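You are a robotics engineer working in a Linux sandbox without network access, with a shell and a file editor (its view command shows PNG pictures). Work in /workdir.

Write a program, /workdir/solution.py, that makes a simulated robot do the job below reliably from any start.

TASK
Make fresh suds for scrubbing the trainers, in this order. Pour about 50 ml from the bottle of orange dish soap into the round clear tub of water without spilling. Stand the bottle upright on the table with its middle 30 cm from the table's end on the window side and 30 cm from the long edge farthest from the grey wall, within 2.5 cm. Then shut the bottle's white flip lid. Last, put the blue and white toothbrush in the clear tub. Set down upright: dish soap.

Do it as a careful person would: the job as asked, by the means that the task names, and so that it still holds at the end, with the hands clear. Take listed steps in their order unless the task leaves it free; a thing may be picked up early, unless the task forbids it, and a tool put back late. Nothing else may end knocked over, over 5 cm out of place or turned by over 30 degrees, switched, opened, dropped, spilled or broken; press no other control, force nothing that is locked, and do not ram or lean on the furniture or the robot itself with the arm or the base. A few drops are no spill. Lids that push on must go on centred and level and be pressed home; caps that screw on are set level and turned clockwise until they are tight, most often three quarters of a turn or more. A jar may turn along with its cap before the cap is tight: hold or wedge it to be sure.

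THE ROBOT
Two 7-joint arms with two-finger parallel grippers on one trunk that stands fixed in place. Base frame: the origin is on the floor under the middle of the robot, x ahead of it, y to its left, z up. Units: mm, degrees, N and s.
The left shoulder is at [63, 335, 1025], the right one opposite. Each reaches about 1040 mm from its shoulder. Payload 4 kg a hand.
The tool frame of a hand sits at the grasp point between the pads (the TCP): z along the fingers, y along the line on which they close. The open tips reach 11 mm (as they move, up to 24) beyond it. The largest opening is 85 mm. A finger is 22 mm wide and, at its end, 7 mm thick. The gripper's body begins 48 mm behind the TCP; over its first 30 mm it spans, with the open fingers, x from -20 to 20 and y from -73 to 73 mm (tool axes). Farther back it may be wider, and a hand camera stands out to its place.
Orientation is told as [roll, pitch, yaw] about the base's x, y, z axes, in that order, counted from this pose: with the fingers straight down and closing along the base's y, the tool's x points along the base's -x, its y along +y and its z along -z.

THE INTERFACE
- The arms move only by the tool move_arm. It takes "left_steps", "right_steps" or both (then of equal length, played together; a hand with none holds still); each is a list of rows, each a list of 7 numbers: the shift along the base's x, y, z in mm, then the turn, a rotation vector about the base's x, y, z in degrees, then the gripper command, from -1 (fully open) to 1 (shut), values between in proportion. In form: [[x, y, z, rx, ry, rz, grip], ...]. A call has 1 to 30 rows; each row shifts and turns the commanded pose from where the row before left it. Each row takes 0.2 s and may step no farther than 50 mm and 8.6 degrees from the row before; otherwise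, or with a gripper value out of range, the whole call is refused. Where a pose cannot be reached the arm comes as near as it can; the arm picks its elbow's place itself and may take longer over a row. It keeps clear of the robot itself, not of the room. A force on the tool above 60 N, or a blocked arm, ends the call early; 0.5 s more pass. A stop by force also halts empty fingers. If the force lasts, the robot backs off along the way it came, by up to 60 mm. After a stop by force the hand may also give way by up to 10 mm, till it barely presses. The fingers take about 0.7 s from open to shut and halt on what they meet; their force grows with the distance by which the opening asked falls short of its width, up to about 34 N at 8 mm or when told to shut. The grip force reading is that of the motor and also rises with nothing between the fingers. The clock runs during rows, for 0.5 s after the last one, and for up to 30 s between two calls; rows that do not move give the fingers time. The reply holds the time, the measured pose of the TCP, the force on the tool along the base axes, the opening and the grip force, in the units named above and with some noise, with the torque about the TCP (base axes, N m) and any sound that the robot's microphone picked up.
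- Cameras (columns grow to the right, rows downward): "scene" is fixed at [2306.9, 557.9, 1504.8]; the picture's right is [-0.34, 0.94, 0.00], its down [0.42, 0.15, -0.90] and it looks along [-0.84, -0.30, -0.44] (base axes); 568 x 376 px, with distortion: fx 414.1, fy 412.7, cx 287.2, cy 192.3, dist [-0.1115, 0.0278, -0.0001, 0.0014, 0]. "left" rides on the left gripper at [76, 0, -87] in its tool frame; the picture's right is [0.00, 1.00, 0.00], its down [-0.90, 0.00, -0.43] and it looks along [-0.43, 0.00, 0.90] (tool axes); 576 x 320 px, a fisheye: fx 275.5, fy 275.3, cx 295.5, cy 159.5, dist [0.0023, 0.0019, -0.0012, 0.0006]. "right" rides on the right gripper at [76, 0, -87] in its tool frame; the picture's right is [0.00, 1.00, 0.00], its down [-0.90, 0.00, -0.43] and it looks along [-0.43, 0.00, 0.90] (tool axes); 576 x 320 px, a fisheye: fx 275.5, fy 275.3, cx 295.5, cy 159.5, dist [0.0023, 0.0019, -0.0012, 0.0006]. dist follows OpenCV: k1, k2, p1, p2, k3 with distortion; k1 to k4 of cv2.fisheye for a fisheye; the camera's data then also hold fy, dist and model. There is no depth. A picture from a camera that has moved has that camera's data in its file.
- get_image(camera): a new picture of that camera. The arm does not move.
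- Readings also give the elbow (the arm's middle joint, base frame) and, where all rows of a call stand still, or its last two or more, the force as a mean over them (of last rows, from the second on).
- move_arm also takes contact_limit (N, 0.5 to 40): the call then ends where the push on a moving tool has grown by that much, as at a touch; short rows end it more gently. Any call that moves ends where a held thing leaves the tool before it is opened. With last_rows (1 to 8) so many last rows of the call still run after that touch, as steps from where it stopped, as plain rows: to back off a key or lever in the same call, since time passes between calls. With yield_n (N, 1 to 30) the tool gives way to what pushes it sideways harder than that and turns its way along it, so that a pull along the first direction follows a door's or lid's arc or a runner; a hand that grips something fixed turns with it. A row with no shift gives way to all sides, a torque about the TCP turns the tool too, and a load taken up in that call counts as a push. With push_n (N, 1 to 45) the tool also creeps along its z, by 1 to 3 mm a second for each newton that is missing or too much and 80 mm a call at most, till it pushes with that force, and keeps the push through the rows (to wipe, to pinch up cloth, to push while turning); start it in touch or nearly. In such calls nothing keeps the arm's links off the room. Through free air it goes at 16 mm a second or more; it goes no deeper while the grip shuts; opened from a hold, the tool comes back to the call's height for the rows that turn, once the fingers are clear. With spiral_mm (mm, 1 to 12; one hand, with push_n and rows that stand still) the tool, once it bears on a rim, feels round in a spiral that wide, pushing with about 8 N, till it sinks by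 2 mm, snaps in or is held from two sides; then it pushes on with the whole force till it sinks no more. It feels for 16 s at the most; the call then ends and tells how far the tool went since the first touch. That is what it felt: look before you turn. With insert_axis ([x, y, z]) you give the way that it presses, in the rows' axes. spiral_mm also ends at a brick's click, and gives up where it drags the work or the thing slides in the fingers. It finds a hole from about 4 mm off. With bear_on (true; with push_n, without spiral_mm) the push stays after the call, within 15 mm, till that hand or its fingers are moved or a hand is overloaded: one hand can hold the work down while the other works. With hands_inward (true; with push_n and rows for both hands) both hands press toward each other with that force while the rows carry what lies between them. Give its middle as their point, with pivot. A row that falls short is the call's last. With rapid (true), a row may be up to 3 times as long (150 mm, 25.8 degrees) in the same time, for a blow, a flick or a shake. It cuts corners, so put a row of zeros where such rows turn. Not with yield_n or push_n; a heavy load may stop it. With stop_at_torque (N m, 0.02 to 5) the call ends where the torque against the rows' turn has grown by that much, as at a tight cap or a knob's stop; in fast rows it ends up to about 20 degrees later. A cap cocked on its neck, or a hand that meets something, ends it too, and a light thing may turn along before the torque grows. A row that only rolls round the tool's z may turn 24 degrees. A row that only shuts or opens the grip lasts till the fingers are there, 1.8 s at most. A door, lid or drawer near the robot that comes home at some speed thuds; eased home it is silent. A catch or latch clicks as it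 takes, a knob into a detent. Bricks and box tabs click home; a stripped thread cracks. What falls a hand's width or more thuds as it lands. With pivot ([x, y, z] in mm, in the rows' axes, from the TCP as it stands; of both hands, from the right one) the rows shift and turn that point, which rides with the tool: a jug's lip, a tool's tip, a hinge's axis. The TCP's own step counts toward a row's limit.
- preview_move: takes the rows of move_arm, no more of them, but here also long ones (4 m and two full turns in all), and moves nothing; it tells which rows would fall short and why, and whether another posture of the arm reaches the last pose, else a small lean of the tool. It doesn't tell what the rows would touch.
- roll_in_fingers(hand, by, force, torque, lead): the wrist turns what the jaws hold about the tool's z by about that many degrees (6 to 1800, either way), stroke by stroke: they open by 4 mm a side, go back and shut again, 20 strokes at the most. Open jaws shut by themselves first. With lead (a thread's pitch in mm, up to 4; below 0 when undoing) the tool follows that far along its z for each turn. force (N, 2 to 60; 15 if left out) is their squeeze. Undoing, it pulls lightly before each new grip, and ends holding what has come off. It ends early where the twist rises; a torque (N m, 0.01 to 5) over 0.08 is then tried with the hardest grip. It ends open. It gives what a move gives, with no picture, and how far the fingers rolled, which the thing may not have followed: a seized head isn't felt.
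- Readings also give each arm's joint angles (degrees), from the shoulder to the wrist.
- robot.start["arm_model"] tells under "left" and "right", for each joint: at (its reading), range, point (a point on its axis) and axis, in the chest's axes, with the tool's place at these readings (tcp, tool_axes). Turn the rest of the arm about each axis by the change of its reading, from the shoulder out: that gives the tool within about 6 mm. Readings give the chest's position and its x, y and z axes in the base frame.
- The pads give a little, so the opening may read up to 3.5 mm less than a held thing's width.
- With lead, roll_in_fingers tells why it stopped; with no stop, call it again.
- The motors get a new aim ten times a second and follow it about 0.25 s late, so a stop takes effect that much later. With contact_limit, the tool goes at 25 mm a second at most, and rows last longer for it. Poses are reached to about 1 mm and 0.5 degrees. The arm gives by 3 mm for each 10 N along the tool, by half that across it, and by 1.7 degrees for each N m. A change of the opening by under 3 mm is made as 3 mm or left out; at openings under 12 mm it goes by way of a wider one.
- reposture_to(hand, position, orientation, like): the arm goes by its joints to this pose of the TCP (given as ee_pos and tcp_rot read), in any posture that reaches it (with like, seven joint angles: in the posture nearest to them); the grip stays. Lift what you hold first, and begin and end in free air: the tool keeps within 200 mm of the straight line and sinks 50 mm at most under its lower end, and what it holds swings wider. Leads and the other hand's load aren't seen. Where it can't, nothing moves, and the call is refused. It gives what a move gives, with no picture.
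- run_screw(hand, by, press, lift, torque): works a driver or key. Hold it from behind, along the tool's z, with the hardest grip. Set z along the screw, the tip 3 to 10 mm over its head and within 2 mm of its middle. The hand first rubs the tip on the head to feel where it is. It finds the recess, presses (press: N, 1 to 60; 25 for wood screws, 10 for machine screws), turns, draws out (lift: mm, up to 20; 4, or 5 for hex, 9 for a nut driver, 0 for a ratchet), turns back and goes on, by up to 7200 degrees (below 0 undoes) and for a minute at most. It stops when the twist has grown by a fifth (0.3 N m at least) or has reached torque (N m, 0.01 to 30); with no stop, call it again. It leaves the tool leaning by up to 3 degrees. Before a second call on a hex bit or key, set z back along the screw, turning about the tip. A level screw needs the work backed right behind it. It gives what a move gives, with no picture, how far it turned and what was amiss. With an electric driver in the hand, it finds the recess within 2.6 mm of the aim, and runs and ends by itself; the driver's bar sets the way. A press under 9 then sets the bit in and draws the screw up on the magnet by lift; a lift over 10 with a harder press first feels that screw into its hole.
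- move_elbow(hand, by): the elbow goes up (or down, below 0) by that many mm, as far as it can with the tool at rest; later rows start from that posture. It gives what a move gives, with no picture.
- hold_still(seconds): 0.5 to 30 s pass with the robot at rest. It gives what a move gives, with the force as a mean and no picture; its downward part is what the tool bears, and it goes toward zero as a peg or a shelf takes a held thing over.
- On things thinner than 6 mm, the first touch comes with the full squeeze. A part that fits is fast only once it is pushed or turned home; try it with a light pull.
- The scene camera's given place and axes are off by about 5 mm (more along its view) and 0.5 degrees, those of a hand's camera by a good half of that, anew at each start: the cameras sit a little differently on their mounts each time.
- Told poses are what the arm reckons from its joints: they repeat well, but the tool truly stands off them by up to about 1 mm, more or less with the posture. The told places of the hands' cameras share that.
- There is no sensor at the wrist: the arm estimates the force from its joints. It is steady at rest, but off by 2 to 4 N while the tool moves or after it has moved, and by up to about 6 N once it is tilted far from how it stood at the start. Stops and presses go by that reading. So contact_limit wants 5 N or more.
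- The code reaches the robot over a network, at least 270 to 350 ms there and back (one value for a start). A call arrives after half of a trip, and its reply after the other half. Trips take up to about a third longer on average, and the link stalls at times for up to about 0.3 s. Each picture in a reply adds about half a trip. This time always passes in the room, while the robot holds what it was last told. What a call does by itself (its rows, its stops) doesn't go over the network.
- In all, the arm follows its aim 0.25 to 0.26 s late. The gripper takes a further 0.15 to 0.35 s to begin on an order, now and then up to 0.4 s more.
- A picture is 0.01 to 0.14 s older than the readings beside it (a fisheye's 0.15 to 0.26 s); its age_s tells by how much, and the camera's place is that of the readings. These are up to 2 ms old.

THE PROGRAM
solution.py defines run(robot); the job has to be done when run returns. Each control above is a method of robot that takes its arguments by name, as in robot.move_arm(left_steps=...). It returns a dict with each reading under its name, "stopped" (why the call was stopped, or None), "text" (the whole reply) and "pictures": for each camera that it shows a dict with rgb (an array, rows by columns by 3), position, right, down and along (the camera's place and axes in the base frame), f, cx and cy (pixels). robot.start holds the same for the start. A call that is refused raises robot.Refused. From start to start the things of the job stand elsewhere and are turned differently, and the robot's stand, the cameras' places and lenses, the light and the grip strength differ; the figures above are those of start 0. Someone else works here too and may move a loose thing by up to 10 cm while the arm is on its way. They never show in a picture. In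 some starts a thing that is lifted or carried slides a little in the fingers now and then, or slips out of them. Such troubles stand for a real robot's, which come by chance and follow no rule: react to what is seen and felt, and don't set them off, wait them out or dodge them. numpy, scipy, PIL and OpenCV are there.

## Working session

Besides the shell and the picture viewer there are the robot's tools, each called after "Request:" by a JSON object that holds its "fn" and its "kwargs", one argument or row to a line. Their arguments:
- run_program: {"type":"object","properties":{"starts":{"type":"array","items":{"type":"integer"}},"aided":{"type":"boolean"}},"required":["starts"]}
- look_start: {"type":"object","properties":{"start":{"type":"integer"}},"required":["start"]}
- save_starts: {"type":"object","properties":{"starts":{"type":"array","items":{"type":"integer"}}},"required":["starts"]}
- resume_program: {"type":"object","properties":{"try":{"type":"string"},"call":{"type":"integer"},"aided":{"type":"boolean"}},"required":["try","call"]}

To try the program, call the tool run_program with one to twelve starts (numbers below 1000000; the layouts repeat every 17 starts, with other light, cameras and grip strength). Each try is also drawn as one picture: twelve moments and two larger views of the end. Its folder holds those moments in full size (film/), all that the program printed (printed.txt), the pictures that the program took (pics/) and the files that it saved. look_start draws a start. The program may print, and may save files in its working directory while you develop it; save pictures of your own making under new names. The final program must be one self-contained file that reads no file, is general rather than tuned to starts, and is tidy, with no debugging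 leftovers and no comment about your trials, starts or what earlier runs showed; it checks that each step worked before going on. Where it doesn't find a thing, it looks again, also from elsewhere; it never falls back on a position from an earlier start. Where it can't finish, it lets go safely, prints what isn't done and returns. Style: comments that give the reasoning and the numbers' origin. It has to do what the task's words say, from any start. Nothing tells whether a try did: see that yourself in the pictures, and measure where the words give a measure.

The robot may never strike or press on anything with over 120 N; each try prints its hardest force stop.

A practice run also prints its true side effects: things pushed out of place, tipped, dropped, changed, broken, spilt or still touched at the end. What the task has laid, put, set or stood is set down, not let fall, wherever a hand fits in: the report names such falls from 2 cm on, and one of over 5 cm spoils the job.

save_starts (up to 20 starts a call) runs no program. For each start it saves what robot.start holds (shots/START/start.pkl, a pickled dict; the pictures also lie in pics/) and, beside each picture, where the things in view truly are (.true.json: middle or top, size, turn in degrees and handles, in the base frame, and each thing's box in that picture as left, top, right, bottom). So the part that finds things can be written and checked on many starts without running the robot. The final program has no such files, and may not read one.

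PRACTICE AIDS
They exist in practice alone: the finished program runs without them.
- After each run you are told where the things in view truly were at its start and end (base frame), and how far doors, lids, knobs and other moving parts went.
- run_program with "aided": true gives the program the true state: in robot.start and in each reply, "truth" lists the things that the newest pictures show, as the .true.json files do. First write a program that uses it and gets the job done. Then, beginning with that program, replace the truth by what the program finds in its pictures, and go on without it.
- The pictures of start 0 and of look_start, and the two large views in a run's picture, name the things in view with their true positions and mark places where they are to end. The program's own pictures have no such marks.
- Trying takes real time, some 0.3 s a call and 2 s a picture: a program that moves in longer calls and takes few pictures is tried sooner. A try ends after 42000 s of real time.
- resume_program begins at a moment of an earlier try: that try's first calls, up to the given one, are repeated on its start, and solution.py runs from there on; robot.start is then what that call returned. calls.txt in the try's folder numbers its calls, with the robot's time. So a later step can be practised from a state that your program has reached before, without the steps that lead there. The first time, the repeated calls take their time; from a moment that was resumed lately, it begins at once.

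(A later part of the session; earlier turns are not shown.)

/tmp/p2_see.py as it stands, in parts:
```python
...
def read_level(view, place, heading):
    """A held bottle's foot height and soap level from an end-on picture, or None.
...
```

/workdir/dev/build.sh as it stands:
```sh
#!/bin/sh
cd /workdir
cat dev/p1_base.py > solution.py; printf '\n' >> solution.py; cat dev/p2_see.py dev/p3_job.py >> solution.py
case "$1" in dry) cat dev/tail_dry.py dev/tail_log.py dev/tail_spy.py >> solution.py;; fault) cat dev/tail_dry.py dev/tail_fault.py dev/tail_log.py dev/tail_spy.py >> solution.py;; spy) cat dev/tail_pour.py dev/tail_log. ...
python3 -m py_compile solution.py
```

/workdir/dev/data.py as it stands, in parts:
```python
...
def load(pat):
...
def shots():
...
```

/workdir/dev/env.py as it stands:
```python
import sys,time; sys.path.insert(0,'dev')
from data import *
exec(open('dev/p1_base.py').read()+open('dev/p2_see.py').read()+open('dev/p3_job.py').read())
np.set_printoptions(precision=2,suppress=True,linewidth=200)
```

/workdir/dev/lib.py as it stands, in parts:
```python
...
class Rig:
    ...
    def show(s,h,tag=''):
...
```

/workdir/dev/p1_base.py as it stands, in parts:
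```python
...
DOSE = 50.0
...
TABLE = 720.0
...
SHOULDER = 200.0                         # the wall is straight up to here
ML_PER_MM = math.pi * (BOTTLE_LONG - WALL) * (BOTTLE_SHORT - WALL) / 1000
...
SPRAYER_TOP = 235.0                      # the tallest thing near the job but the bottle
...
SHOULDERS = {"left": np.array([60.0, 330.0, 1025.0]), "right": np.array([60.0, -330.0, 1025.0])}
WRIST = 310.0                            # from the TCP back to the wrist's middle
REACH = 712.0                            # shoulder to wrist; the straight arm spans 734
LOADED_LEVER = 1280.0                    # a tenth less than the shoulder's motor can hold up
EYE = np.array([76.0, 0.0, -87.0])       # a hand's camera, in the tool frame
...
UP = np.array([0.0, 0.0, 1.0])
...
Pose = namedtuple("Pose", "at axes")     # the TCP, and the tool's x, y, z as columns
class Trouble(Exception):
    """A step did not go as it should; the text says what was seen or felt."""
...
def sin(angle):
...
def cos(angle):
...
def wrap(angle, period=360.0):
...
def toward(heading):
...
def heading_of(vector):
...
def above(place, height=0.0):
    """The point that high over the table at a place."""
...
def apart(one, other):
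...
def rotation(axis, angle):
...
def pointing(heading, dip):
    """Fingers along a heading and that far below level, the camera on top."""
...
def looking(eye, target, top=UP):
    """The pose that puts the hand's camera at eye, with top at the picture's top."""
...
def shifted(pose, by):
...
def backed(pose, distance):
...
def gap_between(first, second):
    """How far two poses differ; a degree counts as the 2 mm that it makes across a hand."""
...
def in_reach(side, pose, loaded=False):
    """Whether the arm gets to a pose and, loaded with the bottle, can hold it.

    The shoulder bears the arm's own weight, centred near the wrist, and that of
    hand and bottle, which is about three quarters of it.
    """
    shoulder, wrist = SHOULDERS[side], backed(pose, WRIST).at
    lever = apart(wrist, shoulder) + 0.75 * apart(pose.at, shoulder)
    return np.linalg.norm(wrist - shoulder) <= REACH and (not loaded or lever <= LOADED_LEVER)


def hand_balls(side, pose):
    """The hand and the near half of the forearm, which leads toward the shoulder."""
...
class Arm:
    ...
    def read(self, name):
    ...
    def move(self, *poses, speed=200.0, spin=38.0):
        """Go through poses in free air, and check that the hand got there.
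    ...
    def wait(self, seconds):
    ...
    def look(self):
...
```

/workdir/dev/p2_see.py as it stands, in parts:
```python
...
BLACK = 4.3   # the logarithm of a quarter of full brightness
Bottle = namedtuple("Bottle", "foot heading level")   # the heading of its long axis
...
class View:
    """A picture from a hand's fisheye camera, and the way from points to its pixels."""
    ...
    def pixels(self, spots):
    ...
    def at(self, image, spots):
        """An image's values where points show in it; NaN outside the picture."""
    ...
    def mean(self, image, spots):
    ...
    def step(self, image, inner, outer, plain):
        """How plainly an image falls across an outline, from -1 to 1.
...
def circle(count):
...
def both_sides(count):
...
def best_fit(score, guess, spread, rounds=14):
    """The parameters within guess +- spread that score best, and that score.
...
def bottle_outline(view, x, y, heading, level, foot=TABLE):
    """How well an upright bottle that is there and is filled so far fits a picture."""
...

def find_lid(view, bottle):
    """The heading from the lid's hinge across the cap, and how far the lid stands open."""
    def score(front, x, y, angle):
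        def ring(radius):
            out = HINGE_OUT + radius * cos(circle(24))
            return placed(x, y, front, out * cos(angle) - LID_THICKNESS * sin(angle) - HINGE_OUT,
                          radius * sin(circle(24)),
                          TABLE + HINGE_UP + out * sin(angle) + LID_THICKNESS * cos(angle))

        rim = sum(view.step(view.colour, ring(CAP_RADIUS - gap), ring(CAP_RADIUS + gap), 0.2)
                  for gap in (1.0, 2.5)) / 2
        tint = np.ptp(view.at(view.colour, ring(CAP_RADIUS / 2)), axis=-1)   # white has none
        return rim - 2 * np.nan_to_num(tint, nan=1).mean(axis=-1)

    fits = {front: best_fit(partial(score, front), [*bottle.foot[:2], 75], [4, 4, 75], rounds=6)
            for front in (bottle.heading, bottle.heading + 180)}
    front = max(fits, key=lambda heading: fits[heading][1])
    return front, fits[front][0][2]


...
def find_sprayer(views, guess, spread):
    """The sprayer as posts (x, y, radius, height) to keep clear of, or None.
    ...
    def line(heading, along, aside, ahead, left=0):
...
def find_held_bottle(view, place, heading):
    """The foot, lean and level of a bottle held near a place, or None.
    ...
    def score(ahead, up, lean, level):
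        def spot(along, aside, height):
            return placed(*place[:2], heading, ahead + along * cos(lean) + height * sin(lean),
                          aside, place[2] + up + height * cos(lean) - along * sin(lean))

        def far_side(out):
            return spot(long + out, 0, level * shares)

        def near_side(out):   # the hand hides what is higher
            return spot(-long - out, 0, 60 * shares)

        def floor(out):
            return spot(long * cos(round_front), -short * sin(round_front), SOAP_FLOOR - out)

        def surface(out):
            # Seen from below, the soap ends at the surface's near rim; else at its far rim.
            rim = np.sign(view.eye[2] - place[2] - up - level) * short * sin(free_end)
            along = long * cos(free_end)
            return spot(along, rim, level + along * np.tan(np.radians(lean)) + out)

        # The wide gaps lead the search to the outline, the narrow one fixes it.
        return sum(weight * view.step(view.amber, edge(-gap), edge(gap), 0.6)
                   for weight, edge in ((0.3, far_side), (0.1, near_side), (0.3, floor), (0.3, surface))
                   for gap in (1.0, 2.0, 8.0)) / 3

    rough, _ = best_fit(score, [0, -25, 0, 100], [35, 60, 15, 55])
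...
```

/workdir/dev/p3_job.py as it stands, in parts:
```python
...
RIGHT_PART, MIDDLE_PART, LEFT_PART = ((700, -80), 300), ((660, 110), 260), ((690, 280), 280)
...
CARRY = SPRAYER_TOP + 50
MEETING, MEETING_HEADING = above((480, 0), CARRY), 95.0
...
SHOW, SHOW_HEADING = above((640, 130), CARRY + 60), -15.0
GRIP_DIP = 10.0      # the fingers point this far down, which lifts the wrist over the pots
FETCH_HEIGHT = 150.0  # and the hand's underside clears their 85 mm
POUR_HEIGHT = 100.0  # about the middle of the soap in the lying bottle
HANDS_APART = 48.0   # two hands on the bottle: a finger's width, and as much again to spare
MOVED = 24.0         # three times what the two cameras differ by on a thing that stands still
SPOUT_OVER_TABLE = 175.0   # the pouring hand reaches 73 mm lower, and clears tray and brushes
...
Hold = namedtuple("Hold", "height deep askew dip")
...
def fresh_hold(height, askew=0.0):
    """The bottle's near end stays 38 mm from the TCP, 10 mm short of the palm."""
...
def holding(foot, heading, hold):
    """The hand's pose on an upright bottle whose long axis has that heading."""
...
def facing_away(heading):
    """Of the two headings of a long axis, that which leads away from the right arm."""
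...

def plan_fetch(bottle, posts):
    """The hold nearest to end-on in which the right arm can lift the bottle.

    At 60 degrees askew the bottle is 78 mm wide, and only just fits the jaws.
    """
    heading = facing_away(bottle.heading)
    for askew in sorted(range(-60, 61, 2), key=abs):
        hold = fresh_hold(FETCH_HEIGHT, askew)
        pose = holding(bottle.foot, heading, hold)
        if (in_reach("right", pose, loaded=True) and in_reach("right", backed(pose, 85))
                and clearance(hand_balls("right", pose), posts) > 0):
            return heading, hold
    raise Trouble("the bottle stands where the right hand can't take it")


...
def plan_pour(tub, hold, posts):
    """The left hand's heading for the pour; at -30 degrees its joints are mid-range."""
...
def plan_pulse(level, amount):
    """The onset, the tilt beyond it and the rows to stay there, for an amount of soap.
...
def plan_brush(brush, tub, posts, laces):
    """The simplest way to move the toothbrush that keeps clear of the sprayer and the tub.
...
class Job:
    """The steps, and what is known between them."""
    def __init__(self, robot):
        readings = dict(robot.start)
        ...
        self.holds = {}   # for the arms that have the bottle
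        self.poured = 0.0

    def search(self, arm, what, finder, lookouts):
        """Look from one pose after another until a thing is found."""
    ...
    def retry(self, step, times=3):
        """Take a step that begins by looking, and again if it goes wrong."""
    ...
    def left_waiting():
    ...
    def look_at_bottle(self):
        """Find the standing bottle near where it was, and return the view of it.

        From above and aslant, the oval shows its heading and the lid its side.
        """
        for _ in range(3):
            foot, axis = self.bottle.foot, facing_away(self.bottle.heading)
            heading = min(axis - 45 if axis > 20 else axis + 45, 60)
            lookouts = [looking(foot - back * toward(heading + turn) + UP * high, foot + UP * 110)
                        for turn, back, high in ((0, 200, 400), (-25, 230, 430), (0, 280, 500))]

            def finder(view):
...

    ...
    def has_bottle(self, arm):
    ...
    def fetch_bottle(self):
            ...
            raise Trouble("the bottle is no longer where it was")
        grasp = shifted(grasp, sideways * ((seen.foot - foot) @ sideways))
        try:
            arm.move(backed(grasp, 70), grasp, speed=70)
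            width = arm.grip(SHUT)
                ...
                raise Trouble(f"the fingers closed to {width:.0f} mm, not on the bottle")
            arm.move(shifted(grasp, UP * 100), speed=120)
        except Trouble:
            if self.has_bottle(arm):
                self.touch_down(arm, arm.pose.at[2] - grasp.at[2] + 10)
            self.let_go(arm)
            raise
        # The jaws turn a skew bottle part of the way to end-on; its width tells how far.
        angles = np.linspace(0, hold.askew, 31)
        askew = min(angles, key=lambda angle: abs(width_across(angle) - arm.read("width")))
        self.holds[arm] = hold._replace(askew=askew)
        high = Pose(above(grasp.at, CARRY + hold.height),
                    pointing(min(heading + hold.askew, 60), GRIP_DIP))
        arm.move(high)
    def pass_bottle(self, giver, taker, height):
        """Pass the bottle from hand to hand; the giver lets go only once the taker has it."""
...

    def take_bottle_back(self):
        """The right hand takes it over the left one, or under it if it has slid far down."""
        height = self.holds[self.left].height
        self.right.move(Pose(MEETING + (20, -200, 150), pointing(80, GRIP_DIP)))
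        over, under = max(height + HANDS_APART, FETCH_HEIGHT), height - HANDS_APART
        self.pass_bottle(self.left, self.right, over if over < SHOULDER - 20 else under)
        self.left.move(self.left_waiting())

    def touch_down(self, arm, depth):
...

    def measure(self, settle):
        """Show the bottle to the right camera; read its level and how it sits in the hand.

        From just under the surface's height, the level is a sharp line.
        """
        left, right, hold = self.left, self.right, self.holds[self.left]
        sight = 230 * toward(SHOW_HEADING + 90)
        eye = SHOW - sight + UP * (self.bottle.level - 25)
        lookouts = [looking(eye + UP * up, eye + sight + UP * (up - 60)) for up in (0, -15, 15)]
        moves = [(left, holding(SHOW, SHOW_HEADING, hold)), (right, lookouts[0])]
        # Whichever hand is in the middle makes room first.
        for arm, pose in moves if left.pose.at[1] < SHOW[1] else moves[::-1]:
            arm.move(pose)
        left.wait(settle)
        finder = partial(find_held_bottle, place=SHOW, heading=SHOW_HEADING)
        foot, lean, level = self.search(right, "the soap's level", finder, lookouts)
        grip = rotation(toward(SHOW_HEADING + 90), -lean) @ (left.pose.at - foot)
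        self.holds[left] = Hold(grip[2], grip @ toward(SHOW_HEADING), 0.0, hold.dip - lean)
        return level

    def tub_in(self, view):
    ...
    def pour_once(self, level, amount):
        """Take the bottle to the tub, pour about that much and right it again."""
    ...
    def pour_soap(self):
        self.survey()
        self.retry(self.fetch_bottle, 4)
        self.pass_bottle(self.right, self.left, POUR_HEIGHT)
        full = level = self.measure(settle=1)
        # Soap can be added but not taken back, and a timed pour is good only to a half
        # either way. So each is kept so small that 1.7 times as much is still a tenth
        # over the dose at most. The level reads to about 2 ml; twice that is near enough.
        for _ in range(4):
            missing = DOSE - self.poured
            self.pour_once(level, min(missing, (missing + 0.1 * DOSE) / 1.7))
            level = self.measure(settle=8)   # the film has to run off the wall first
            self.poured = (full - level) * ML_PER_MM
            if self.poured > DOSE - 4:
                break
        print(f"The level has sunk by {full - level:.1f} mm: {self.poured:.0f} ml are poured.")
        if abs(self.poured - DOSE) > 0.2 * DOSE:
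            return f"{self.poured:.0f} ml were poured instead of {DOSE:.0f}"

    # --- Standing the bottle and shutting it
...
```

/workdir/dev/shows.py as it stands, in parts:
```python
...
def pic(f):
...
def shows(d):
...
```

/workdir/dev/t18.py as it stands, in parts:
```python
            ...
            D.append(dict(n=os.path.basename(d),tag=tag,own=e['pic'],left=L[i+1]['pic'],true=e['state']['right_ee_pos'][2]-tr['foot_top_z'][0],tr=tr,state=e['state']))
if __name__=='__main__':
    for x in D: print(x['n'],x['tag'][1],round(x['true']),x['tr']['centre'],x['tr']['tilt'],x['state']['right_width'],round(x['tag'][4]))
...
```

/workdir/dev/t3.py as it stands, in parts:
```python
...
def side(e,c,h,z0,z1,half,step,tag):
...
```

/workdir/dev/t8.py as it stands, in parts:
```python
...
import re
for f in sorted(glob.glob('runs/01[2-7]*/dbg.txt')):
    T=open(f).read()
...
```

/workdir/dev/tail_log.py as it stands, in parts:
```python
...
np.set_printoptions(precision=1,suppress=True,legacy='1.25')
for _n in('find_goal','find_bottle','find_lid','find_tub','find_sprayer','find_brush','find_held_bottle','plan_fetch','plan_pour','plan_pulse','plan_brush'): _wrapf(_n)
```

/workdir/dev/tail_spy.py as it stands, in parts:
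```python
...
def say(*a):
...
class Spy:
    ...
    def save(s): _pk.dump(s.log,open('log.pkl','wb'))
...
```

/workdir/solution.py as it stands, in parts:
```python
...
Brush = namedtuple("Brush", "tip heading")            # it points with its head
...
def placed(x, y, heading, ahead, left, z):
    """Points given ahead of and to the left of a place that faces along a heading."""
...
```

```bash
cd /workdir; cp dev/p3_job.py dev/p3_job.bak6; python3 - <<'EOF'
def sub(path, pairs):
    s=open(path).read()
    for a,b in pairs:
        assert s.count(a)==1,(s.count(a),a)
        s=s.replace(a,b)
    open(path,'w').write(s)

sub('dev/p1_base.py',[
('''REACH = 712.0                            # shoulder to wrist; the straight arm spans 734
''','''FOLDED, REACH = 320.0, 712.0             # shoulder to wrist; the elbow's ends are at 245 and 734
'''),
('''    """Whether the arm gets to a pose and, loaded with the bottle, can hold it.

    The shoulder bears the arm's own weight, centred near the wrist, and that of
    hand and bottle, which is about three quarters of it.
    """
    shoulder, wrist = SHOULDERS[side], backed(pose, WRIST).at
    lever = apart(wrist, shoulder) + 0.75 * apart(pose.at, shoulder)
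    return np.linalg.norm(wrist - shoulder) <= REACH and (not loaded or lever <= LOADED_LEVER)
''','''    """Whether the arm gets to a pose and, loaded with the bottle, can hold it.

    The wrist keeps its own radius from the midline, out of the other arm's way. The
    shoulder bears the arm's own weight, centred near the wrist, and that of hand
    and bottle, which is about three quarters of it.
    """
    shoulder, wrist = SHOULDERS[side], backed(pose, WRIST).at
    lever = apart(wrist, shoulder) + 0.75 * apart(pose.at, shoulder)
    return (FOLDED <= np.linalg.norm(wrist - shoulder) <= REACH
            and wrist[1] * np.sign(shoulder[1]) > 55 and (not loaded or lever <= LOADED_LEVER))
'''),
])

sub('dev/p2_see.py',[
('''def find_lid(view, bottle):
''','''def find_slide(view, bottle):
    """How far a lifted bottle has slid down, as the hand that has it sees it; or None.

    The fingers hide half of its outline, but the cap and the soap's surface show.
    """
    def score(x, y, heading, slide):
        return bottle_outline(view, x, y, heading, bottle.level, bottle.foot[2] - slide)

    (*_, slide), fit = best_fit(score, [*bottle.foot[:2], bottle.heading, 20], [3, 3, 15, 40],
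                                rounds=8)
    return slide if fit > 0.25 else None


def find_lid(view, bottle):
'''),
('''        # The wide gaps lead the search to the outline, the narrow one fixes it.
        return sum(weight * view.step(view.amber, edge(-gap), edge(gap), 0.6)
                   for weight, edge in ((0.3, far_side), (0.1, near_side), (0.3, floor), (0.3, surface))
                   for gap in (1.0, 2.0, 8.0)) / 3
''','''        # The wide gap leads the search to the outline, the narrow ones fix it.
        edges = (0.3, far_side), (0.1, near_side), (0.3, floor), (0.3, surface)
        return sum(weight * view.step(view.amber, edge(-gap), edge(gap), 0.6)
                   for weight, edge in edges for gap in (1.0, 2.0, 8.0)) / 3
'''),
])

sub('dev/p3_job.py',[
('''MOVED = 24.0 ''','''SLIDE = 20.0         # a slide that is borne; it leaves the fetching hand 30 mm to the shoulder
MOVED = 24.0 '''),
('''def plan_fetch(bottle, posts):
''','''def bottle_lookouts(bottle):
    """Seen from above and 45 degrees askew, the oval shows its heading and the lid its side."""
    headings = sorted(range(0, 91, 15),
                      key=lambda heading: abs(abs(wrap(heading - bottle.heading, 180)) - 45))
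    poses = [looking(bottle.foot - 200 * toward(heading) + UP * 400, bottle.foot + UP * 110)
             for heading in headings]
    return [pose for pose in poses if in_reach("right", pose)][:3]


def plan_fetch(bottle, posts):
'''),
('''        """Find the standing bottle near where it was, and return the view of it.

        From above and aslant, the oval shows its heading and the lid its side.
        """
        for _ in range(3):
            foot, axis = self.bottle.foot, facing_away(self.bottle.heading)
            heading = min(axis - 45 if axis > 20 else axis + 45, 60)
            lookouts = [looking(foot - back * toward(heading + turn) + UP * high, foot + UP * 110)
                        for turn, back, high in ((0, 200, 400), (-25, 230, 430), (0, 280, 500))]
''','''        """Find the standing bottle near where it was, and return the view of it."""
        for _ in range(3):
            foot, lookouts = self.bottle.foot, bottle_lookouts(self.bottle)
'''),
('''        grasp = shifted(grasp, sideways * ((seen.foot - foot) @ sideways))
        try:
''','''        foot = foot + sideways * ((seen.foot - foot) @ sideways)
        grasp = holding(foot, heading, hold)
        try:
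'''),
('''            arm.move(shifted(grasp, UP * 100), speed=120)
        except Trouble:
            if self.has_bottle(arm):
''','''            arm.move(shifted(grasp, UP * 100), speed=120)
            slide = find_slide(arm.look(), self.bottle._replace(foot=foot + UP * 100))
            if slide is None or slide > SLIDE:
                raise Trouble("the lifted bottle does not sit in the fingers as it was taken")
        except Trouble:
            if self.has_bottle(arm):   # it is stood again, not let fall
'''),
('''        self.holds[arm] = hold._replace(askew=askew)
        high = Pose(above(grasp.at, CARRY + hold.height),
''','''        self.holds[arm] = hold._replace(height=hold.height + slide, askew=askew)
        high = Pose(above(grasp.at, CARRY + hold.height + slide),
'''),
('''    def take_bottle_back(self):
        """The right hand takes it over the left one, or under it if it has slid far down."""
        height = self.holds[self.left].height
        self.right.move(Pose(MEETING + (20, -200, 150), pointing(80, GRIP_DIP)))
        over, under = max(height + HANDS_APART, FETCH_HEIGHT), height - HANDS_APART
        self.pass_bottle(self.left, self.right, over if over < SHOULDER - 20 else under)
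        self.left.move(self.left_waiting())
''','''    def pass_to_right(self, height):
        self.right.move(Pose(MEETING + (20, -200, 150), pointing(80, GRIP_DIP)))
        self.pass_bottle(self.left, self.right, height)

    def grip_lower(self):
        """The right hand holds the bottle from below while the left takes it anew."""
        self.pass_to_right(POUR_HEIGHT - HANDS_APART)
        self.pass_bottle(self.right, self.left, POUR_HEIGHT)

    def take_bottle_back(self):
        """The right hand takes it over the left one, or under it if it has slid far down."""
        height = self.holds[self.left].height
        over, under = max(height + HANDS_APART, FETCH_HEIGHT), height - HANDS_APART
        self.pass_to_right(over if over < FETCH_HEIGHT + SLIDE else under)
        self.left.move(self.left_waiting())
'''),
('''    def measure(self, settle):
        """Show the bottle to the right camera; read its level and how it sits in the hand.

        From just under the surface's height, the level is a sharp line.
        """
        left, right, hold = self.left, self.right, self.holds[self.left]
        sight = 230 * toward(SHOW_HEADING + 90)
        eye = SHOW - sight + UP * (self.bottle.level - 25)
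        lookouts = [looking(eye + UP * up, eye + sight + UP * (up - 60)) for up in (0, -15, 15)]
        moves = [(left, holding(SHOW, SHOW_HEADING, hold)), (right, lookouts[0])]
        # Whichever hand is in the middle makes room first.
        for arm, pose in moves if left.pose.at[1] < SHOW[1] else moves[::-1]:
            arm.move(pose)
        left.wait(settle)
        finder = partial(find_held_bottle, place=SHOW, heading=SHOW_HEADING)
        foot, lean, level = self.search(right, "the soap's level", finder, lookouts)
        grip = rotation(toward(SHOW_HEADING + 90), -lean) @ (left.pose.at - foot)
        self.holds[left] = Hold(grip[2], grip @ toward(SHOW_HEADING), 0.0, hold.dip - lean)
        return level
''','''    def read_level(self, expected, settle):
        """Show the bottle to the right camera; read its level and how it sits in the hand.

        From just under the surface's height, the level is a sharp line. It is known
        beforehand to about 6 mm; a reading twice as far off is of some other edge.
        """
        left, right, hold = self.left, self.right, self.holds[self.left]
        sight = 230 * toward(SHOW_HEADING + 90)
        eye = SHOW - sight + UP * (expected - 25)
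        lookouts = [looking(eye + UP * up, eye + sight + UP * (up - 60)) for up in (0, -15, -30)]
        moves = [(left, holding(SHOW, SHOW_HEADING, hold)), (right, lookouts[0])]
        # Whichever hand is in the middle makes room first.
        for arm, pose in moves if left.pose.at[1] < SHOW[1] else moves[::-1]:
            if gap_between(arm.pose, pose) > 3:
                arm.move(pose)
        left.wait(settle)

        def finder(view):
            found = find_held_bottle(view, SHOW, SHOW_HEADING)
            return found if found and abs(found[2] - expected) < 12 else None

        foot, lean, level = self.search(right, "the soap's level", finder, lookouts)
        grip = rotation(toward(SHOW_HEADING + 90), -lean) @ (left.pose.at - foot)
        self.holds[left] = Hold(grip[2], grip @ toward(SHOW_HEADING), 0.0, hold.dip - lean)
        return level

    def measure(self, expected, settle=1):
        """The level, once two readings agree; each puts a slid bottle right for the next."""
        level = self.read_level(expected, settle)
        for _ in range(4):
            last, level = level, self.read_level(level, settle=1)
            if abs(level - last) < 1:
                return level
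        raise Trouble("the soap's level does not read the same twice")
'''),
('''        self.retry(self.fetch_bottle, 4)
        self.pass_bottle(self.right, self.left, POUR_HEIGHT)
        full = level = self.measure(settle=1)
        # Soap can be added but not taken back, and a timed pour is good only to a half
        # either way. So each is kept so small that 1.7 times as much is still a tenth
        # over the dose at most. The level reads to about 2 ml; twice that is near enough.
        for _ in range(4):
            missing = DOSE - self.poured
            self.pour_once(level, min(missing, (missing + 0.1 * DOSE) / 1.7))
            level = self.measure(settle=8)   # the film has to run off the wall first
            self.poured = (full - level) * ML_PER_MM
            if self.poured > DOSE - 4:
                break
        print(f"The level has sunk by {full - level:.1f} mm: {self.poured:.0f} ml are poured.")
        if abs(self.poured - DOSE) > 0.2 * DOSE:
            return f"{self.poured:.0f} ml were poured instead of {DOSE:.0f}"
''','''        self.retry(self.fetch_bottle, 5)
        self.pass_bottle(self.right, self.left, POUR_HEIGHT)
        full = level = self.measure(self.bottle.level)
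        poured = reckoned = 0.0
        for _ in range(5):
            if self.holds[self.left].height > FETCH_HEIGHT:   # it has slid halfway to the shoulder
                self.grip_lower()
                level = self.measure(level)
            # Soap can be added but not taken back, and a timed pour is good only to a half
            # either way. So each is kept so small that 1.7 times as much is still a tenth
            # over the dose at most.
            missing = DOSE - poured
            aim = min(missing, (missing + 0.1 * DOSE) / 1.7)
            # The pours so far tell how this soap runs; the formula counts as 20 ml of them.
            amount = aim * (reckoned + 20) / (poured + 20)
            self.pour_once(level, amount)
            # The film has to run off the wall before the level is read.
            level = self.measure(level - aim / ML_PER_MM, settle=6)
            poured, reckoned = (full - level) * ML_PER_MM, reckoned + amount
            if poured > DOSE - 4:   # the level reads to about 2 ml; twice that is near enough
                break
        print(f"The level has sunk by {full - level:.1f} mm: {poured:.0f} ml are poured.")
        if abs(poured - DOSE) > 0.2 * DOSE:
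            return f"{poured:.0f} ml were poured instead of {DOSE:.0f}"
'''),
('''        self.poured = 0.0
''',''),
])
EOF
sh dev/build.sh; awk 'length>100{print FILENAME": "FNR": "length}' solution.py
cat > dev/t20.py <<'EOF'
exec(open('dev/env.py').read())
for lv in (90,120):
    for a in (4,6,10,15,22,32.4,45,60): print(lv,a,np.round(plan_pulse(lv,a),1))
for f,h in (((600,-117),-72),((600,-117),-37),((650,90),-72),((650,90),-37),((796,-110),-72),((796,-110),-37),((792,-300),45),((792,-100),45),((892,-100),45),((892,-300),50),((500,-100),-72),((890,-160),-72),((650,190),-72)):
    print(f,h,[(round(heading_of(p.axes[:,2])),round(np.linalg.norm(backed(p,WRIST).at-SHOULDERS['right']))) for p in bottle_lookouts(Bottle(above(f),h,100))])
EOF
python3 dev/t20.py; ls dev/t*.py; grep -l plan_brush dev/t*.py; sed -n 1,30p dev/data.py
```

```text
90 4 [92.9  2.   0. ]
90 6 [92.9  4.4  0. ]
90 10 [92.9  4.   1. ]
90 15 [92.9  4.4  2. ]
90 22 [92.9  5.7  3. ]
90 32.4 [92.9  5.9  5. ]
90 45 [92.9  5.5  8. ]
90 60 [92.9  5.8 11. ]
120 4 [89.8  2.   0. ]
120 6 [89.8  4.4  0. ]
120 10 [89.8  4.   1. ]
120 15 [89.8  4.4  2. ]
120 22 [89.8  5.7  3. ]
120 32.4 [89.8  5.9  5. ]
120 45 [89.8  5.5  8. ]
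120 60 [89.8  5.8 11. ]
(600, -117) -72 [(60, 388), (75, 495), (90, 599)]
(600, -117) -37 [(90, 599), (75, 495), (60, 388)]
(650, 90) -72 [(60, 403), (75, 499), (45, 338)]
(650, 90) -37 [(90, 607), (30, 329), (75, 499)]
(796, -110) -72 [(60, 560), (75, 669), (45, 461)]
(796, -110) -37 [(15, 365), (0, 401), (30, 389)]
(792, -300) 45 [(0, 333), (15, 355), (30, 427)]
(792, -100) 45 [(0, 404), (15, 365), (75, 663)]
(892, -100) 45 [(0, 483), (15, 454), (30, 480)]
(892, -300) 50 [(0, 426), (15, 446), (30, 514)]
(500, -100) -72 [(75, 403), (90, 504)]
(890, -160) -72 [(60, 662), (45, 560), (0, 456)]
(650, 190) -72 [(60, 426), (75, 509), (45, 384)]
dev/t0.py
dev/t1.py
dev/t10.py
dev/t11.py
dev/t12.py
dev/t13.py
dev/t14.py
dev/t15.py
dev/t16.py
dev/t17.py
dev/t18.py
dev/t19.py
dev/t2.py
dev/t20.py
dev/t3.py
dev/t4.py
dev/t5.py
dev/t6.py
dev/t7.py
dev/t8.py
dev/t9.py
dev/tab.py
dev/tail_dry.py
dev/tail_fault.py
dev/tail_lift.py
dev/tail_log.py
dev/tail_pour.py
dev/tail_spy.py
dev/t5.py
dev/t8.py
dev/tail_fault.py
dev/tail_log.py
import pickle,glob,json,sys,numpy as np,cv2
sys.path.insert(0,'dev')
from mont import mont
def things(t):
    t=t or []
    return {x['name']:x for x in (t['things'] if isinstance(t,dict) else t)}
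def load(pat):
    out={}
    for d in sorted(glob.glob('runs/'+pat)):
        try: L=pickle.load(open(d+'/log.pkl','rb'))
        except Exception: continue
        T={}
        for e in L:
            T={**T,**things(e['truth'])}; e['T']=T
        out[d[5:]]=L
    return out
def tagged(L,*tags): return [e for e in L if e['tag'] in tags]
def offset(L):
    for e in L:
        if 'clear water tub' in e['T']: return np.array(e['T']['clear water tub']['centre'][:2])-[703,249]
def shots():
    out={}
    for s in [0,1,2,3,4,5,6,8,9,10,11,12,13,14,15,16]:
        T={}
        for f in glob.glob(f'shots/{s}/pics/*.true.json'): T.update(things(json.load(open(f))))
        out[s]=(pickle.load(open(f'shots/{s}/start.pkl','rb'))['pictures'],T)
    return out
```

```bash
cd /workdir; python3 - <<'EOF'
s=open('dev/p3_job.py').read()
a='''            # The pours so far tell how this soap runs; the formula counts as 20 ml of them.
            amount = aim * (reckoned + 20) / (poured + 20)
'''
b='''            # The pours so far tell how this soap runs, within that half; the formula
            # counts as 20 ml of them, so that one odd pour doesn't mislead.
            amount = aim * min((reckoned + 20) / (poured + 20), 1.5)
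'''
assert a in s
open('dev/p3_job.py','w').write(s.replace(a,b))
EOF
cat > dev/t21.py <<'EOF'
exec(open('dev/env.py').read())
from multiprocessing import Pool
new=in_reach
def old(side, pose, loaded=False):
    shoulder, wrist = SHOULDERS[side], backed(pose, WRIST).at
    lever = apart(wrist, shoulder) + 0.75 * apart(pose.at, shoulder)
    return np.linalg.norm(wrist - shoulder) <= REACH and (not loaded or lever <= LOADED_LEVER)
S=shots()
def f(s):
    global in_reach
    T=S[s][1]; out=[]
    tub=above(T['clear water tub']['centre']); sp=tub+(-127,-141,0)
    posts=[(sp[0],sp[1]+8,42,160)]+[(*placed(sp[0],sp[1]+8,100,a,0,0)[:2],16,235) for a in(-35,0,35)]
    b=T['dish soap bottle']; br=T['blue toothbrush']
    for fn in (old,new):
        in_reach=fn; r=[]
        for hd in (0,180):
            h=br['yaw']+hd; brush=Brush(above(br['centre'],7)+92*toward(h),h)
            try: p=plan_brush(brush,tub,posts,{k:0 for k in range(95,156,15)}); r.append(np.r_[p.pick.at,p.put.at].round().tolist())
            except Trouble: r.append(None)
        r.append(plan_fetch(Bottle(above(b['centre']),b['yaw'],100),posts)[1].askew)
        r+= [plan_pour(tub,fresh_hold(h),posts) for h in (100,150)]
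        out.append(r)
    return s,out[0]==out[1],out[1][2:],None in out[1]
for r in Pool(4).map(f,list(S)): print(r)
EOF
time python3 dev/t21.py
cat > dev/tail_dry.py <<'EOF'


# ---- DEV ONLY: no tilt; the level is faked
_tipped=tipped
def tipped(tub,heading,hold,tilt):
    p=_tipped(tub,heading,hold,0 if tilt!=95 else 95)
    return p if tilt in(0,95) else shifted(p,UP*60)
def _pulse(self,tip,*a): say('PULSE',a); self.fake=15
Job.pulse=_pulse
_measure=Job.measure
def _m(self,expected,settle=1):
    l=self.last=_measure(self,getattr(self,'last',expected)); say('LEVEL',l,self.holds[self.left]); return l-getattr(self,'fake',0)
Job.measure=_m
EOF
cat > dev/tail_regrip.py <<'EOF'


# ---- DEV ONLY: first left grip is high (by start), so re-grip / low hand-back are exercised; wrong overhead heading
_pb2=Job.pass_bottle; _N=[0]; _MODE=[0]
_i2=Job.__init__
def _ii(self,robot):
    _i2(self,robot); _MODE[0]=int(abs(robot.start['left_ee_pos'][2])*10+abs(robot.start['right_ee_pos'][2])*10)%3; print('MODE',_MODE[0])
Job.__init__=_ii
def _pp(self,giver,taker,height):
    _N[0]+=1
    if _N[0]==1 and _MODE[0]<2:
        _pb2(self,giver,taker,height); _pb2(self,taker,giver,52); height=(165,124)[_MODE[0]]
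    say('PASS',giver.side,height); _pb2(self,giver,taker,height)
Job.pass_bottle=_pp
_s3=Job.survey
def _ss(self):
    _s3(self); self.bottle=self.bottle._replace(heading=self.bottle.heading+35)
Job.survey=_ss
EOF
sed -i "s/'find_held_bottle',/'find_held_bottle','find_slide',/" dev/tail_log.py
sh dev/build.sh; cat dev/tail_dry.py dev/tail_regrip.py dev/tail_log.py dev/tail_spy.py >> solution.py; python3 -m py_compile solution.py
python3 - <<'EOF'
import pickle
for s in [0,1,2,3,4,5,6,8,9,10,11,12,13,14,15,16]:
    st=pickle.load(open(f'/workdir/shots/{s}/start.pkl','rb')); print(s,int(abs(st['left_ee_pos'][2])*10+abs(st['right_ee_pos'][2])*10)%3,end='; ')
EOF
```

```text
(0, True, [0, -30, -30], True)
(1, True, [-26, -30, -30], False)
(2, True, [-2, -30, -30], False)
(3, True, [0, -30, -30], False)
(4, False, [-28, -30, -30], False)
(5, True, [-24, -30, -30], False)
(6, True, [0, -30, -30], False)
(8, True, [-2, -30, -30], False)
(9, True, [0, -30, -30], False)
(10, True, [-24, -30, -30], True)
(11, True, [0, -30, -30], True)
(12, False, [0, -30, -30], False)
(13, True, [-26, -30, -30], False)
(14, True, [-12, -30, -30], True)
(15, True, [-26, -30, -30], False)
(16, False, [-6, -30, -30], False)
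0 1; 1 0; 2 1; 3 0; 4 0; 5 1; 6 2; 8 2; 9 1; 10 0; 11 1; 12 0; 13 1; 14 0; 15 0; 16 0; 
real	0m35.088s
user	1m7.017s
sys	0m0.116s
```

```bash
cd /workdir; sed -i 's/return s,out\[0\]==out\[1\].*/return s,br["yaw"],br["centre"][:2],out[0][:2],"SAME" if out[0]==out[1] else out[1][:2]/' dev/t21.py; sed -i 's/list(S)/[0,4,10,11,12,14,16]/' dev/t21.py; python3 dev/t21.py; for r in 014_start46 014_start33 013_start21 014_start34 014_start27 014_start28; do echo $r; grep -h -A0 "plan_brush\|> find_brush" runs/$r/dbg.txt | head -3 | cut -c1-200; done
```

```text
(0, -52.0, [575.0, 210.0], [[542.0, 252.0, 747.0, 665.0, 315.0, 815.0], None], 'SAME')
(4, -48.0, [592.0, 204.0], [[550.0, 251.0, 746.0, 796.0, 274.0, 818.0], [611.0, 183.0, 747.0, 780.0, 246.0, 804.0]], [[550.0, 251.0, 746.0, 796.0, 274.0, 818.0], [601.0, 194.0, 747.0, 765.0, 241.0, 795.0]])
(10, -52.0, [626.0, 210.0], [[609.0, 232.0, 748.0, 726.0, 295.0, 804.0], None], 'SAME')
(11, -52.0, [576.0, 210.0], [[543.0, 252.0, 747.0, 665.0, 315.0, 815.0], None], 'SAME')
(12, 13.0, [567.0, 343.0], [[549.0, 339.0, 746.0, 715.0, 194.0, 798.0], [585.0, 347.0, 746.0, 715.0, 194.0, 798.0]], [[520.0, 332.0, 746.0, 722.0, 219.0, 811.0], [614.0, 354.0, 746.0, 722.0, 219.0, 811.0]])
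(14, 88.0, [667.0, 226.0], [None, [668.0, 244.0, 746.0, 822.0, 242.0, 797.0]], 'SAME')
(16, -94.0, [608.0, 222.0], [[610.0, 255.0, 746.0, 783.0, 251.0, 804.0], [608.0, 219.0, 746.0, 740.0, 230.0, 790.0]], [[610.0, 255.0, 746.0, 783.0, 251.0, 804.0], [607.0, 204.0, 746.0, 736.0, 243.0, 797.0]])
014_start46
   > find_brush Brush(tip=([653.1, 370. , 727. ]), heading=14.042027530895293) fit [0.67, 0.74, 0.74, 0.55]
   > plan_brush (([531.8, 339.6, 745.5]), ([697.6, 214.6, 804.4]), ([ 0.,  0., -1.]), ([ 0. ,  0.4, -0.9]), {95: 0.06944444444444445, 110: 0.006944444444444444, 125: 0.0, 140: 0.0, 155: 0.0}) fit []
--
014_start33
   > find_brush Brush(tip=([600. , 131.9, 727. ]), heading=-94.05890268510468) fit [0.65, 0.77, 0.77, 0.53]
   > plan_brush (([608.8, 256.6, 745.5]), ([763.5, 255.7, 804.4]), ([-0., -0., -1.]), ([ 0.1,  0.4, -0.9]), {95: 0.06944444444444445, 110: 0.0798611111111111, 125: 0.013888888888888888, 140: 0.1180555
--
013_start21
   > find_brush Brush(tip=([653.5, 137.1, 727. ]), heading=-48.02418276898398) fit [0.6, 0.78, 0.78, 0.51]
   > plan_brush (([576.6, 222.5, 747.3]), ([714.4, 230.9, 800.9]), ([ 0.1, -0.2, -1. ]), ([ 0. ,  0.3, -0.9]), {95: 0.0, 110: 0.0, 125: 0.006944444444444444, 140: 0.13541666666666666, 155: 0.354166666
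--
014_start34
   > find_brush Brush(tip=([634.5, 135.8, 727. ]), heading=-52.376069333320125) fit [0.47, 0.7, 0.7, 0.49]
   > plan_brush (([546.1, 250.6, 747.3]), ([665.5, 312. , 814.9]), ([ 0.1, -0.2, -1. ]), ([-0.1,  0.2, -1. ]), {95: 0.0, 110: 0.0, 125: 0.0, 140: 0.0, 155: 0.0}) fit []
--
014_start27
   > find_brush Brush(tip=([682.1, 141. , 727. ]), heading=-52.241814704701696) fit [0.72, 0.75, 0.75, 0.52]
   > plan_brush (([587.2, 263.5, 745.5]), ([775.9, 333.4, 817.9]), ([ 0., -0., -1.]), ([ 0.1,  0.4, -0.9]), {95: 0.0, 110: 0.0, 125: 0.0, 140: 0.0, 155: 0.0}) fit []
--
014_start28
   > find_brush Brush(tip=([628. , 136.4, 727. ]), heading=-51.9642694703429) fit [0.64, 0.72, 0.72, 0.52]
   > plan_brush (([538.8, 250.5, 747.3]), ([662.8, 312.6, 814.9]), ([ 0.1, -0.2, -1. ]), ([-0.1,  0.2, -1. ]), {95: 0.0, 110: 0.0, 125: 0.0, 140: 0.0, 155: 0.0}) fit []
--
```

```bash
cd /workdir; python3 - <<'EOF'
def sub(path, pairs):
    s=open(path).read()
    for a,b in pairs:
        assert s.count(a)==1,(s.count(a),a)
        s=s.replace(a,b)
    open(path,'w').write(s)
sub('dev/p1_base.py',[('''    The wrist keeps its own radius from the midline, out of the other arm's way. The
    shoulder bears the arm's own weight, centred near the wrist, and that of hand
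    and bottle, which is about three quarters of it.
''','''    The shoulder bears the arm's own weight, centred near the wrist, and that of
    hand and bottle, which is about three quarters of it.
'''),('''            and wrist[1] * np.sign(shoulder[1]) > 55 and (not loaded or lever <= LOADED_LEVER))
''','''            and (not loaded or lever <= LOADED_LEVER))
''')])
sub('dev/p3_job.py',[('''    return [pose for pose in poses if in_reach("right", pose)][:3]
''','''    # The wrist keeps its radius from the midline, out of the left arm's way.
    return [pose for pose in poses
            if in_reach("right", pose) and backed(pose, WRIST).at[1] < -55][:3]
''')])
EOF
python3 dev/t21.py | grep -v SAME;  grep -h "plan_brush\|> find_brush\|find_sprayer" runs/015_start31/dbg.txt | head -4 | cut -c1-330
```

```text
   > find_sprayer [(679.9495341570289, 59.47138226903794, 42, 160), (685.2065034396179, 24.86843045908514, 16, 235.0), (679.9495341570289, 59.47138226903794, 16, 235.0), (674.6925648744399, 94.07433407899074, 16, 235.0)] fit [0.99]
   > find_brush Brush(tip=([668.4, 314.8, 727. ]), heading=89.18851022090891) fit [0.68, 0.79, 0.79, 0.55]
   > plan_brush (([667. , 219.8, 745.5]), ([816.2, 231.1, 790.5]), ([ 0.,  0., -1.]), ([ 0.4,  0.2, -0.9]), {95: 0.034722222222222224, 110: 0.0, 125: 0.0, 140: 0.0, 155: 0.0}) fit []
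   > find_brush Brush(tip=([667.4, 320. , 727. ]), heading=90.6129522455684) fit [0.8, 0.82, 0.82, 0.58]
```

```bash
cd /workdir; cat > dev/t22.py <<'EOF'
exec(open('dev/env.py').read())
import re,os
S=shots()
E=[]
for d in sorted(glob.glob('runs/01[2-7]*')+glob.glob('runs/023*')):
    if not os.path.exists(d+'/dbg.txt'): continue
    m=[l for l in open(d+'/dbg.txt') if 'find_sprayer [' in l]
    if not m: continue
    P=eval(m[0].split('find_sprayer ')[1].split(' fit')[0]); lay=int(d.split('start')[1])%17
    tub=np.array(S[lay][1]['clear water tub']['centre'][:2]); sp=tub+(-127,-141)
    E.append([*(np.array(P[0][:2])-sp),wrap(heading_of(np.subtract(P[3],P[1]))-100,180)])
E=np.array(E); print(len(E),E.mean(0),E.std(0),E.min(0),E.max(0))
EOF
python3 dev/t22.py; sed -n 1,40p dev/t8.py
```

```text
50 [-0.32 -0.97 -1.3 ] [18.52  6.43  5.34] [-127.89  -11.23  -35.01] [11.56 15.5   7.56]
exec(open('dev/env.py').read())
import re
for f in sorted(glob.glob('runs/01[2-7]*/dbg.txt')):
    T=open(f).read()
    num=lambda s:[float(x) for x in re.findall(r'-?\d+\.?\d*',s)]
    tub=br=None
    m=re.search(r'> find_sprayer (\[.*?\]) fit',T); posts=np.array(num(m.group(1))).reshape(-1,4).tolist()
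    for l in T.splitlines():
        if '> find_tub [' in l: tub=np.array(num(l)[:3])
        if '> find_brush Brush' in l: v=num(l); br=Brush(np.array(v[:3]),v[3])
        if '> plan_brush' in l:
            v=num(l); laces=dict(zip(map(int,v[12:22:2]),v[13:22:2]))
            try: p=plan_brush(br,tub,posts,laces)
            except Trouble as e: print(f,e); continue
            g=25+clearance(hand_balls('left',p.pick),[(*tub[:2],TUB_RIM,TUB_HEIGHT)])
            d=np.linalg.norm(p.pick.at-v[:3])
            if g<35 or d>1: print(f[5:-8],'tubgap %.0f'%g,'changed %.0f'%d)
```

```bash
cd /workdir; cat >> dev/t22.py <<'EOF'
N=[d for d in sorted(glob.glob('runs/01[2-7]*')+glob.glob('runs/023*')) if os.path.exists(d+'/dbg.txt') and any('find_sprayer [' in l for l in open(d+'/dbg.txt'))]
for d,e in zip(N,E):
    if np.hypot(*e[:2])>11: print(d,e,[l.split('fit')[-1].strip() for l in open(d+'/dbg.txt') if 'find_sprayer' in l])
ok=np.hypot(E[:,0],E[:,1])<30; print(E[ok].mean(0),E[ok].std(0))
EOF
python3 dev/t22.py
```

```text
50 [-0.32 -0.97 -1.3 ] [18.52  6.43  5.34] [-127.89  -11.23  -35.01] [11.56 15.5   7.56]
runs/013_start23 [-0.06 11.71 -1.81] ['[0.97]']
runs/013_start27 [  2.34 -11.23  -1.19] ['[0.99]']
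runs/013_start30 [ 0.95 15.5  -2.56] ['[0.98]']
runs/014_start36 [11.56 -7.22 -0.02] ['[0.93]']
runs/014_start46 [-6.14  9.97 -3.62] ['[1.0]']
runs/023_start6 [ 0.75 11.51 -2.78] ['[0.97]']
runs/023_start8 [-127.89   11.59  -35.01] ['[0.83]']
[ 2.29 -1.23 -0.61] [3.3  6.23 2.34]
```

```bash
cd /workdir; cat > dev/t23.py <<'EOF'
exec(open('dev/env.py').read())
from PIL import Image,ImageDraw
L=pickle.load(open('runs/023_start8/log.pkl','rb'))
M=Image.new('RGB',(1728,480))
V=[View(L[k]['pic']) for k in (6,7)]
P=find_sprayer(V,*MIDDLE_PART); print(np.round(P))
for j,k in enumerate((6,7)):
    im=Image.fromarray(np.asarray(L[k]['pic']['rgb'],np.uint8)).resize((864,480),Image.LANCZOS); d=ImageDraw.Draw(im)
    for p,c in [(p,'red') for p in P[1:]]+[((576+a*cos(100),58+a*sin(100)),'lime') for a in(-35,0,35)]:
        u=V[j].pixels(np.array([p[0],p[1],TABLE+222]))*1.5; d.ellipse([u[0]-3,u[1]-3,u[0]+3,u[1]+3],fill=c)
    M.paste(im,(864*j,0))
    print([round(float(V[j].at(V[j].light,np.array([[[576+a*cos(100),58+a*sin(100),TABLE+222]]]))[0,0]),2) for a in range(-40,41,10)])
M.save('dev/m.jpg',quality=90)
EOF
python3 dev/t23.py
```

```text
[[448.  70.  42. 160.]
 [433.  38.  16. 235.]
 [448.  70.  16. 235.]
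 [463. 101.  16. 235.]]
[3.7, 3.71, 3.72, 3.72, 3.68, 3.77, 3.68, 3.71, 3.66]
[3.95, 3.95, 3.99, 3.99, 3.96, 3.94, 3.77, 3.77, 4.19]
```

View /workdir/dev/m.jpg

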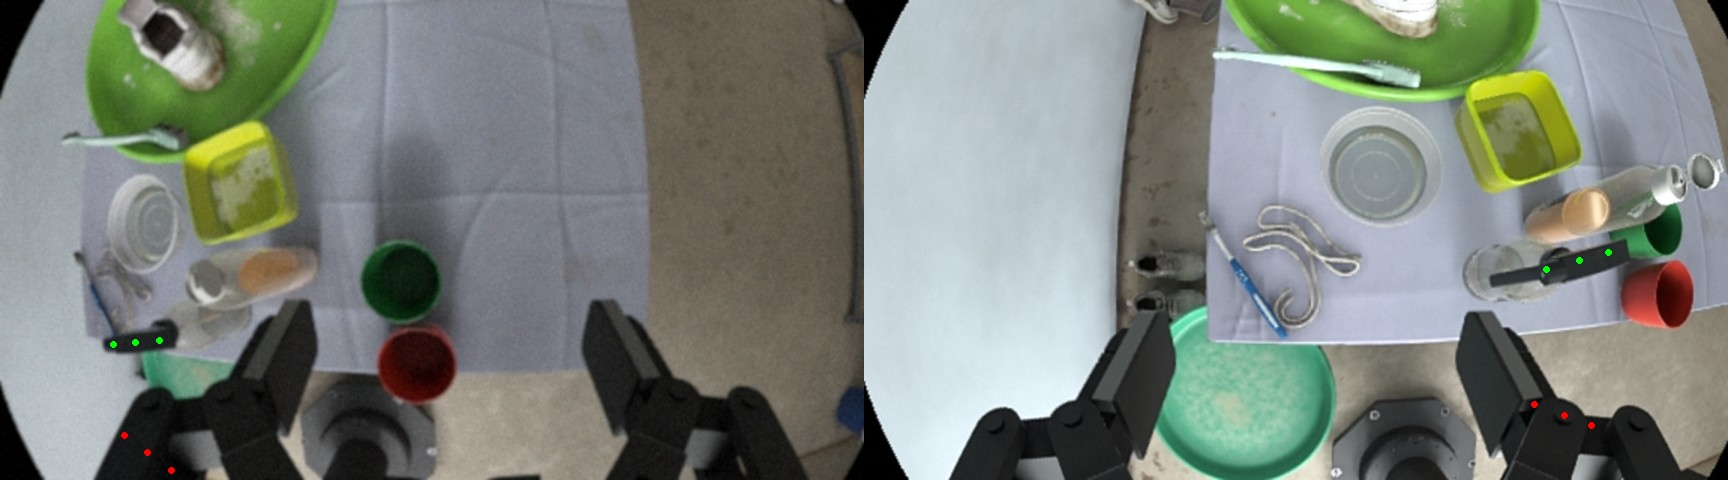

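```bash
cd /workdir
cat > dev/sv.py <<'EOF'
exec(open('dev/shows.py').read().split('def shows')[0])
S=shots()
def survey_pics(d):
    R=[f for f in sorted(glob.glob(d+'/pics/*_right.json')) if apart(json.load(open(f))['position'],(680,-250))<8]
    Lf=[f for f in sorted(glob.glob(d+'/pics/*_left.json')) if apart(json.load(open(f))['position'],(560,280))<8]
    return (R[0],Lf[0]) if R and Lf else None
SV=[(d[5:],int(d.split('start')[1])%17,p) for d in sorted(glob.glob('runs/01[2-9]*')+glob.glob('runs/02[3-9]*')) for p in [survey_pics(d)] if p]
def true_tub(lay): return np.array(S[lay][1]['clear water tub']['centre'][:2])
EOF
cat > dev/t24.py <<'EOF'
exec(open('dev/sv.py').read())
from multiprocessing import Pool
def sprayer2(views, guess, spread):
    def score(x, y, heading):
        def black(ahead, left, height):
            spots = placed(x, y, heading, ahead, left, TABLE + height)
            light = np.max([view.at(view.light, spots) for view in views], axis=0)
            return np.nan_to_num((BLACK + 0.3 - light) / 0.5).clip(0, 1).mean(axis=-1)
        ends=black(np.repeat([46,52,58],2)*both_sides(6),0,SPRAYER_TOP-4)
        return (0.7 * black(np.linspace(-45, 45, 12), 3 * both_sides(12), SPRAYER_TOP - 8)
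                + 0.3 * black(0, 0, np.linspace(180, 205, 4))
                - black(62 * cos(circle(18)), 20 * sin(circle(18)), SPRAYER_TOP - 7)
                - 0.2*black(np.repeat([52,55,58],2)*both_sides(6),0,SPRAYER_TOP-4))
    p, fit = best_fit(score, [*guess[:2], 0], [*spread, 100])
    return p,fit
def sprayer1(views, guess, spread):
    def score(x, y, heading):
        def black(ahead, left, height):
            spots = placed(x, y, heading, ahead, left, TABLE + height)
            light = np.max([view.at(view.light, spots) for view in views], axis=0)
            return np.nan_to_num((BLACK + 0.3 - light) / 0.5).clip(0, 1).mean(axis=-1)
        return (0.7 * black(np.linspace(-40, 40, 12), 3 * both_sides(12), SPRAYER_TOP - 13)
                + 0.3 * black(0, 0, np.linspace(180, 205, 4))
                - black(62 * cos(circle(18)), 20 * sin(circle(18)), SPRAYER_TOP - 7))
    p, fit = best_fit(score, [*guess[:2], 0], [*spread, 100])
    return p,fit
def f(x):
    n,lay,ps=x; V=[View(pic(p)) for p in ps]; t=true_tub(lay); sp=t+(-127,-141); out=[]
    for fn in(sprayer1,sprayer2):
        p,fit=fn(V,(t[0]-211+200,110),(200,260)); out+=[*(p[:2]-sp),wrap(p[2]-100,180),fit]
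    return out
if __name__=='__main__':
    R=np.array(Pool(4).map(f,SV)); print(len(R)); print(R.mean(0)); print(R.std(0)); print(R.min(0)); print(R.max(0))
EOF
time python3 dev/t24.py
```

```text
70
[ 2.32 -1.28 -0.4   0.97  1.68  0.14 -0.07  0.91]
[3.13 6.91 1.97 0.05 2.56 7.49 2.92 0.06]
[ -6.49 -15.91  -6.12   0.79  -5.08 -24.37  -5.55   0.73]
[ 7.74 15.56  5.03  1.    7.43 11.44  9.59  1.  ]
real	0m7.054s
user	0m11.574s
sys	0m1.162s
```

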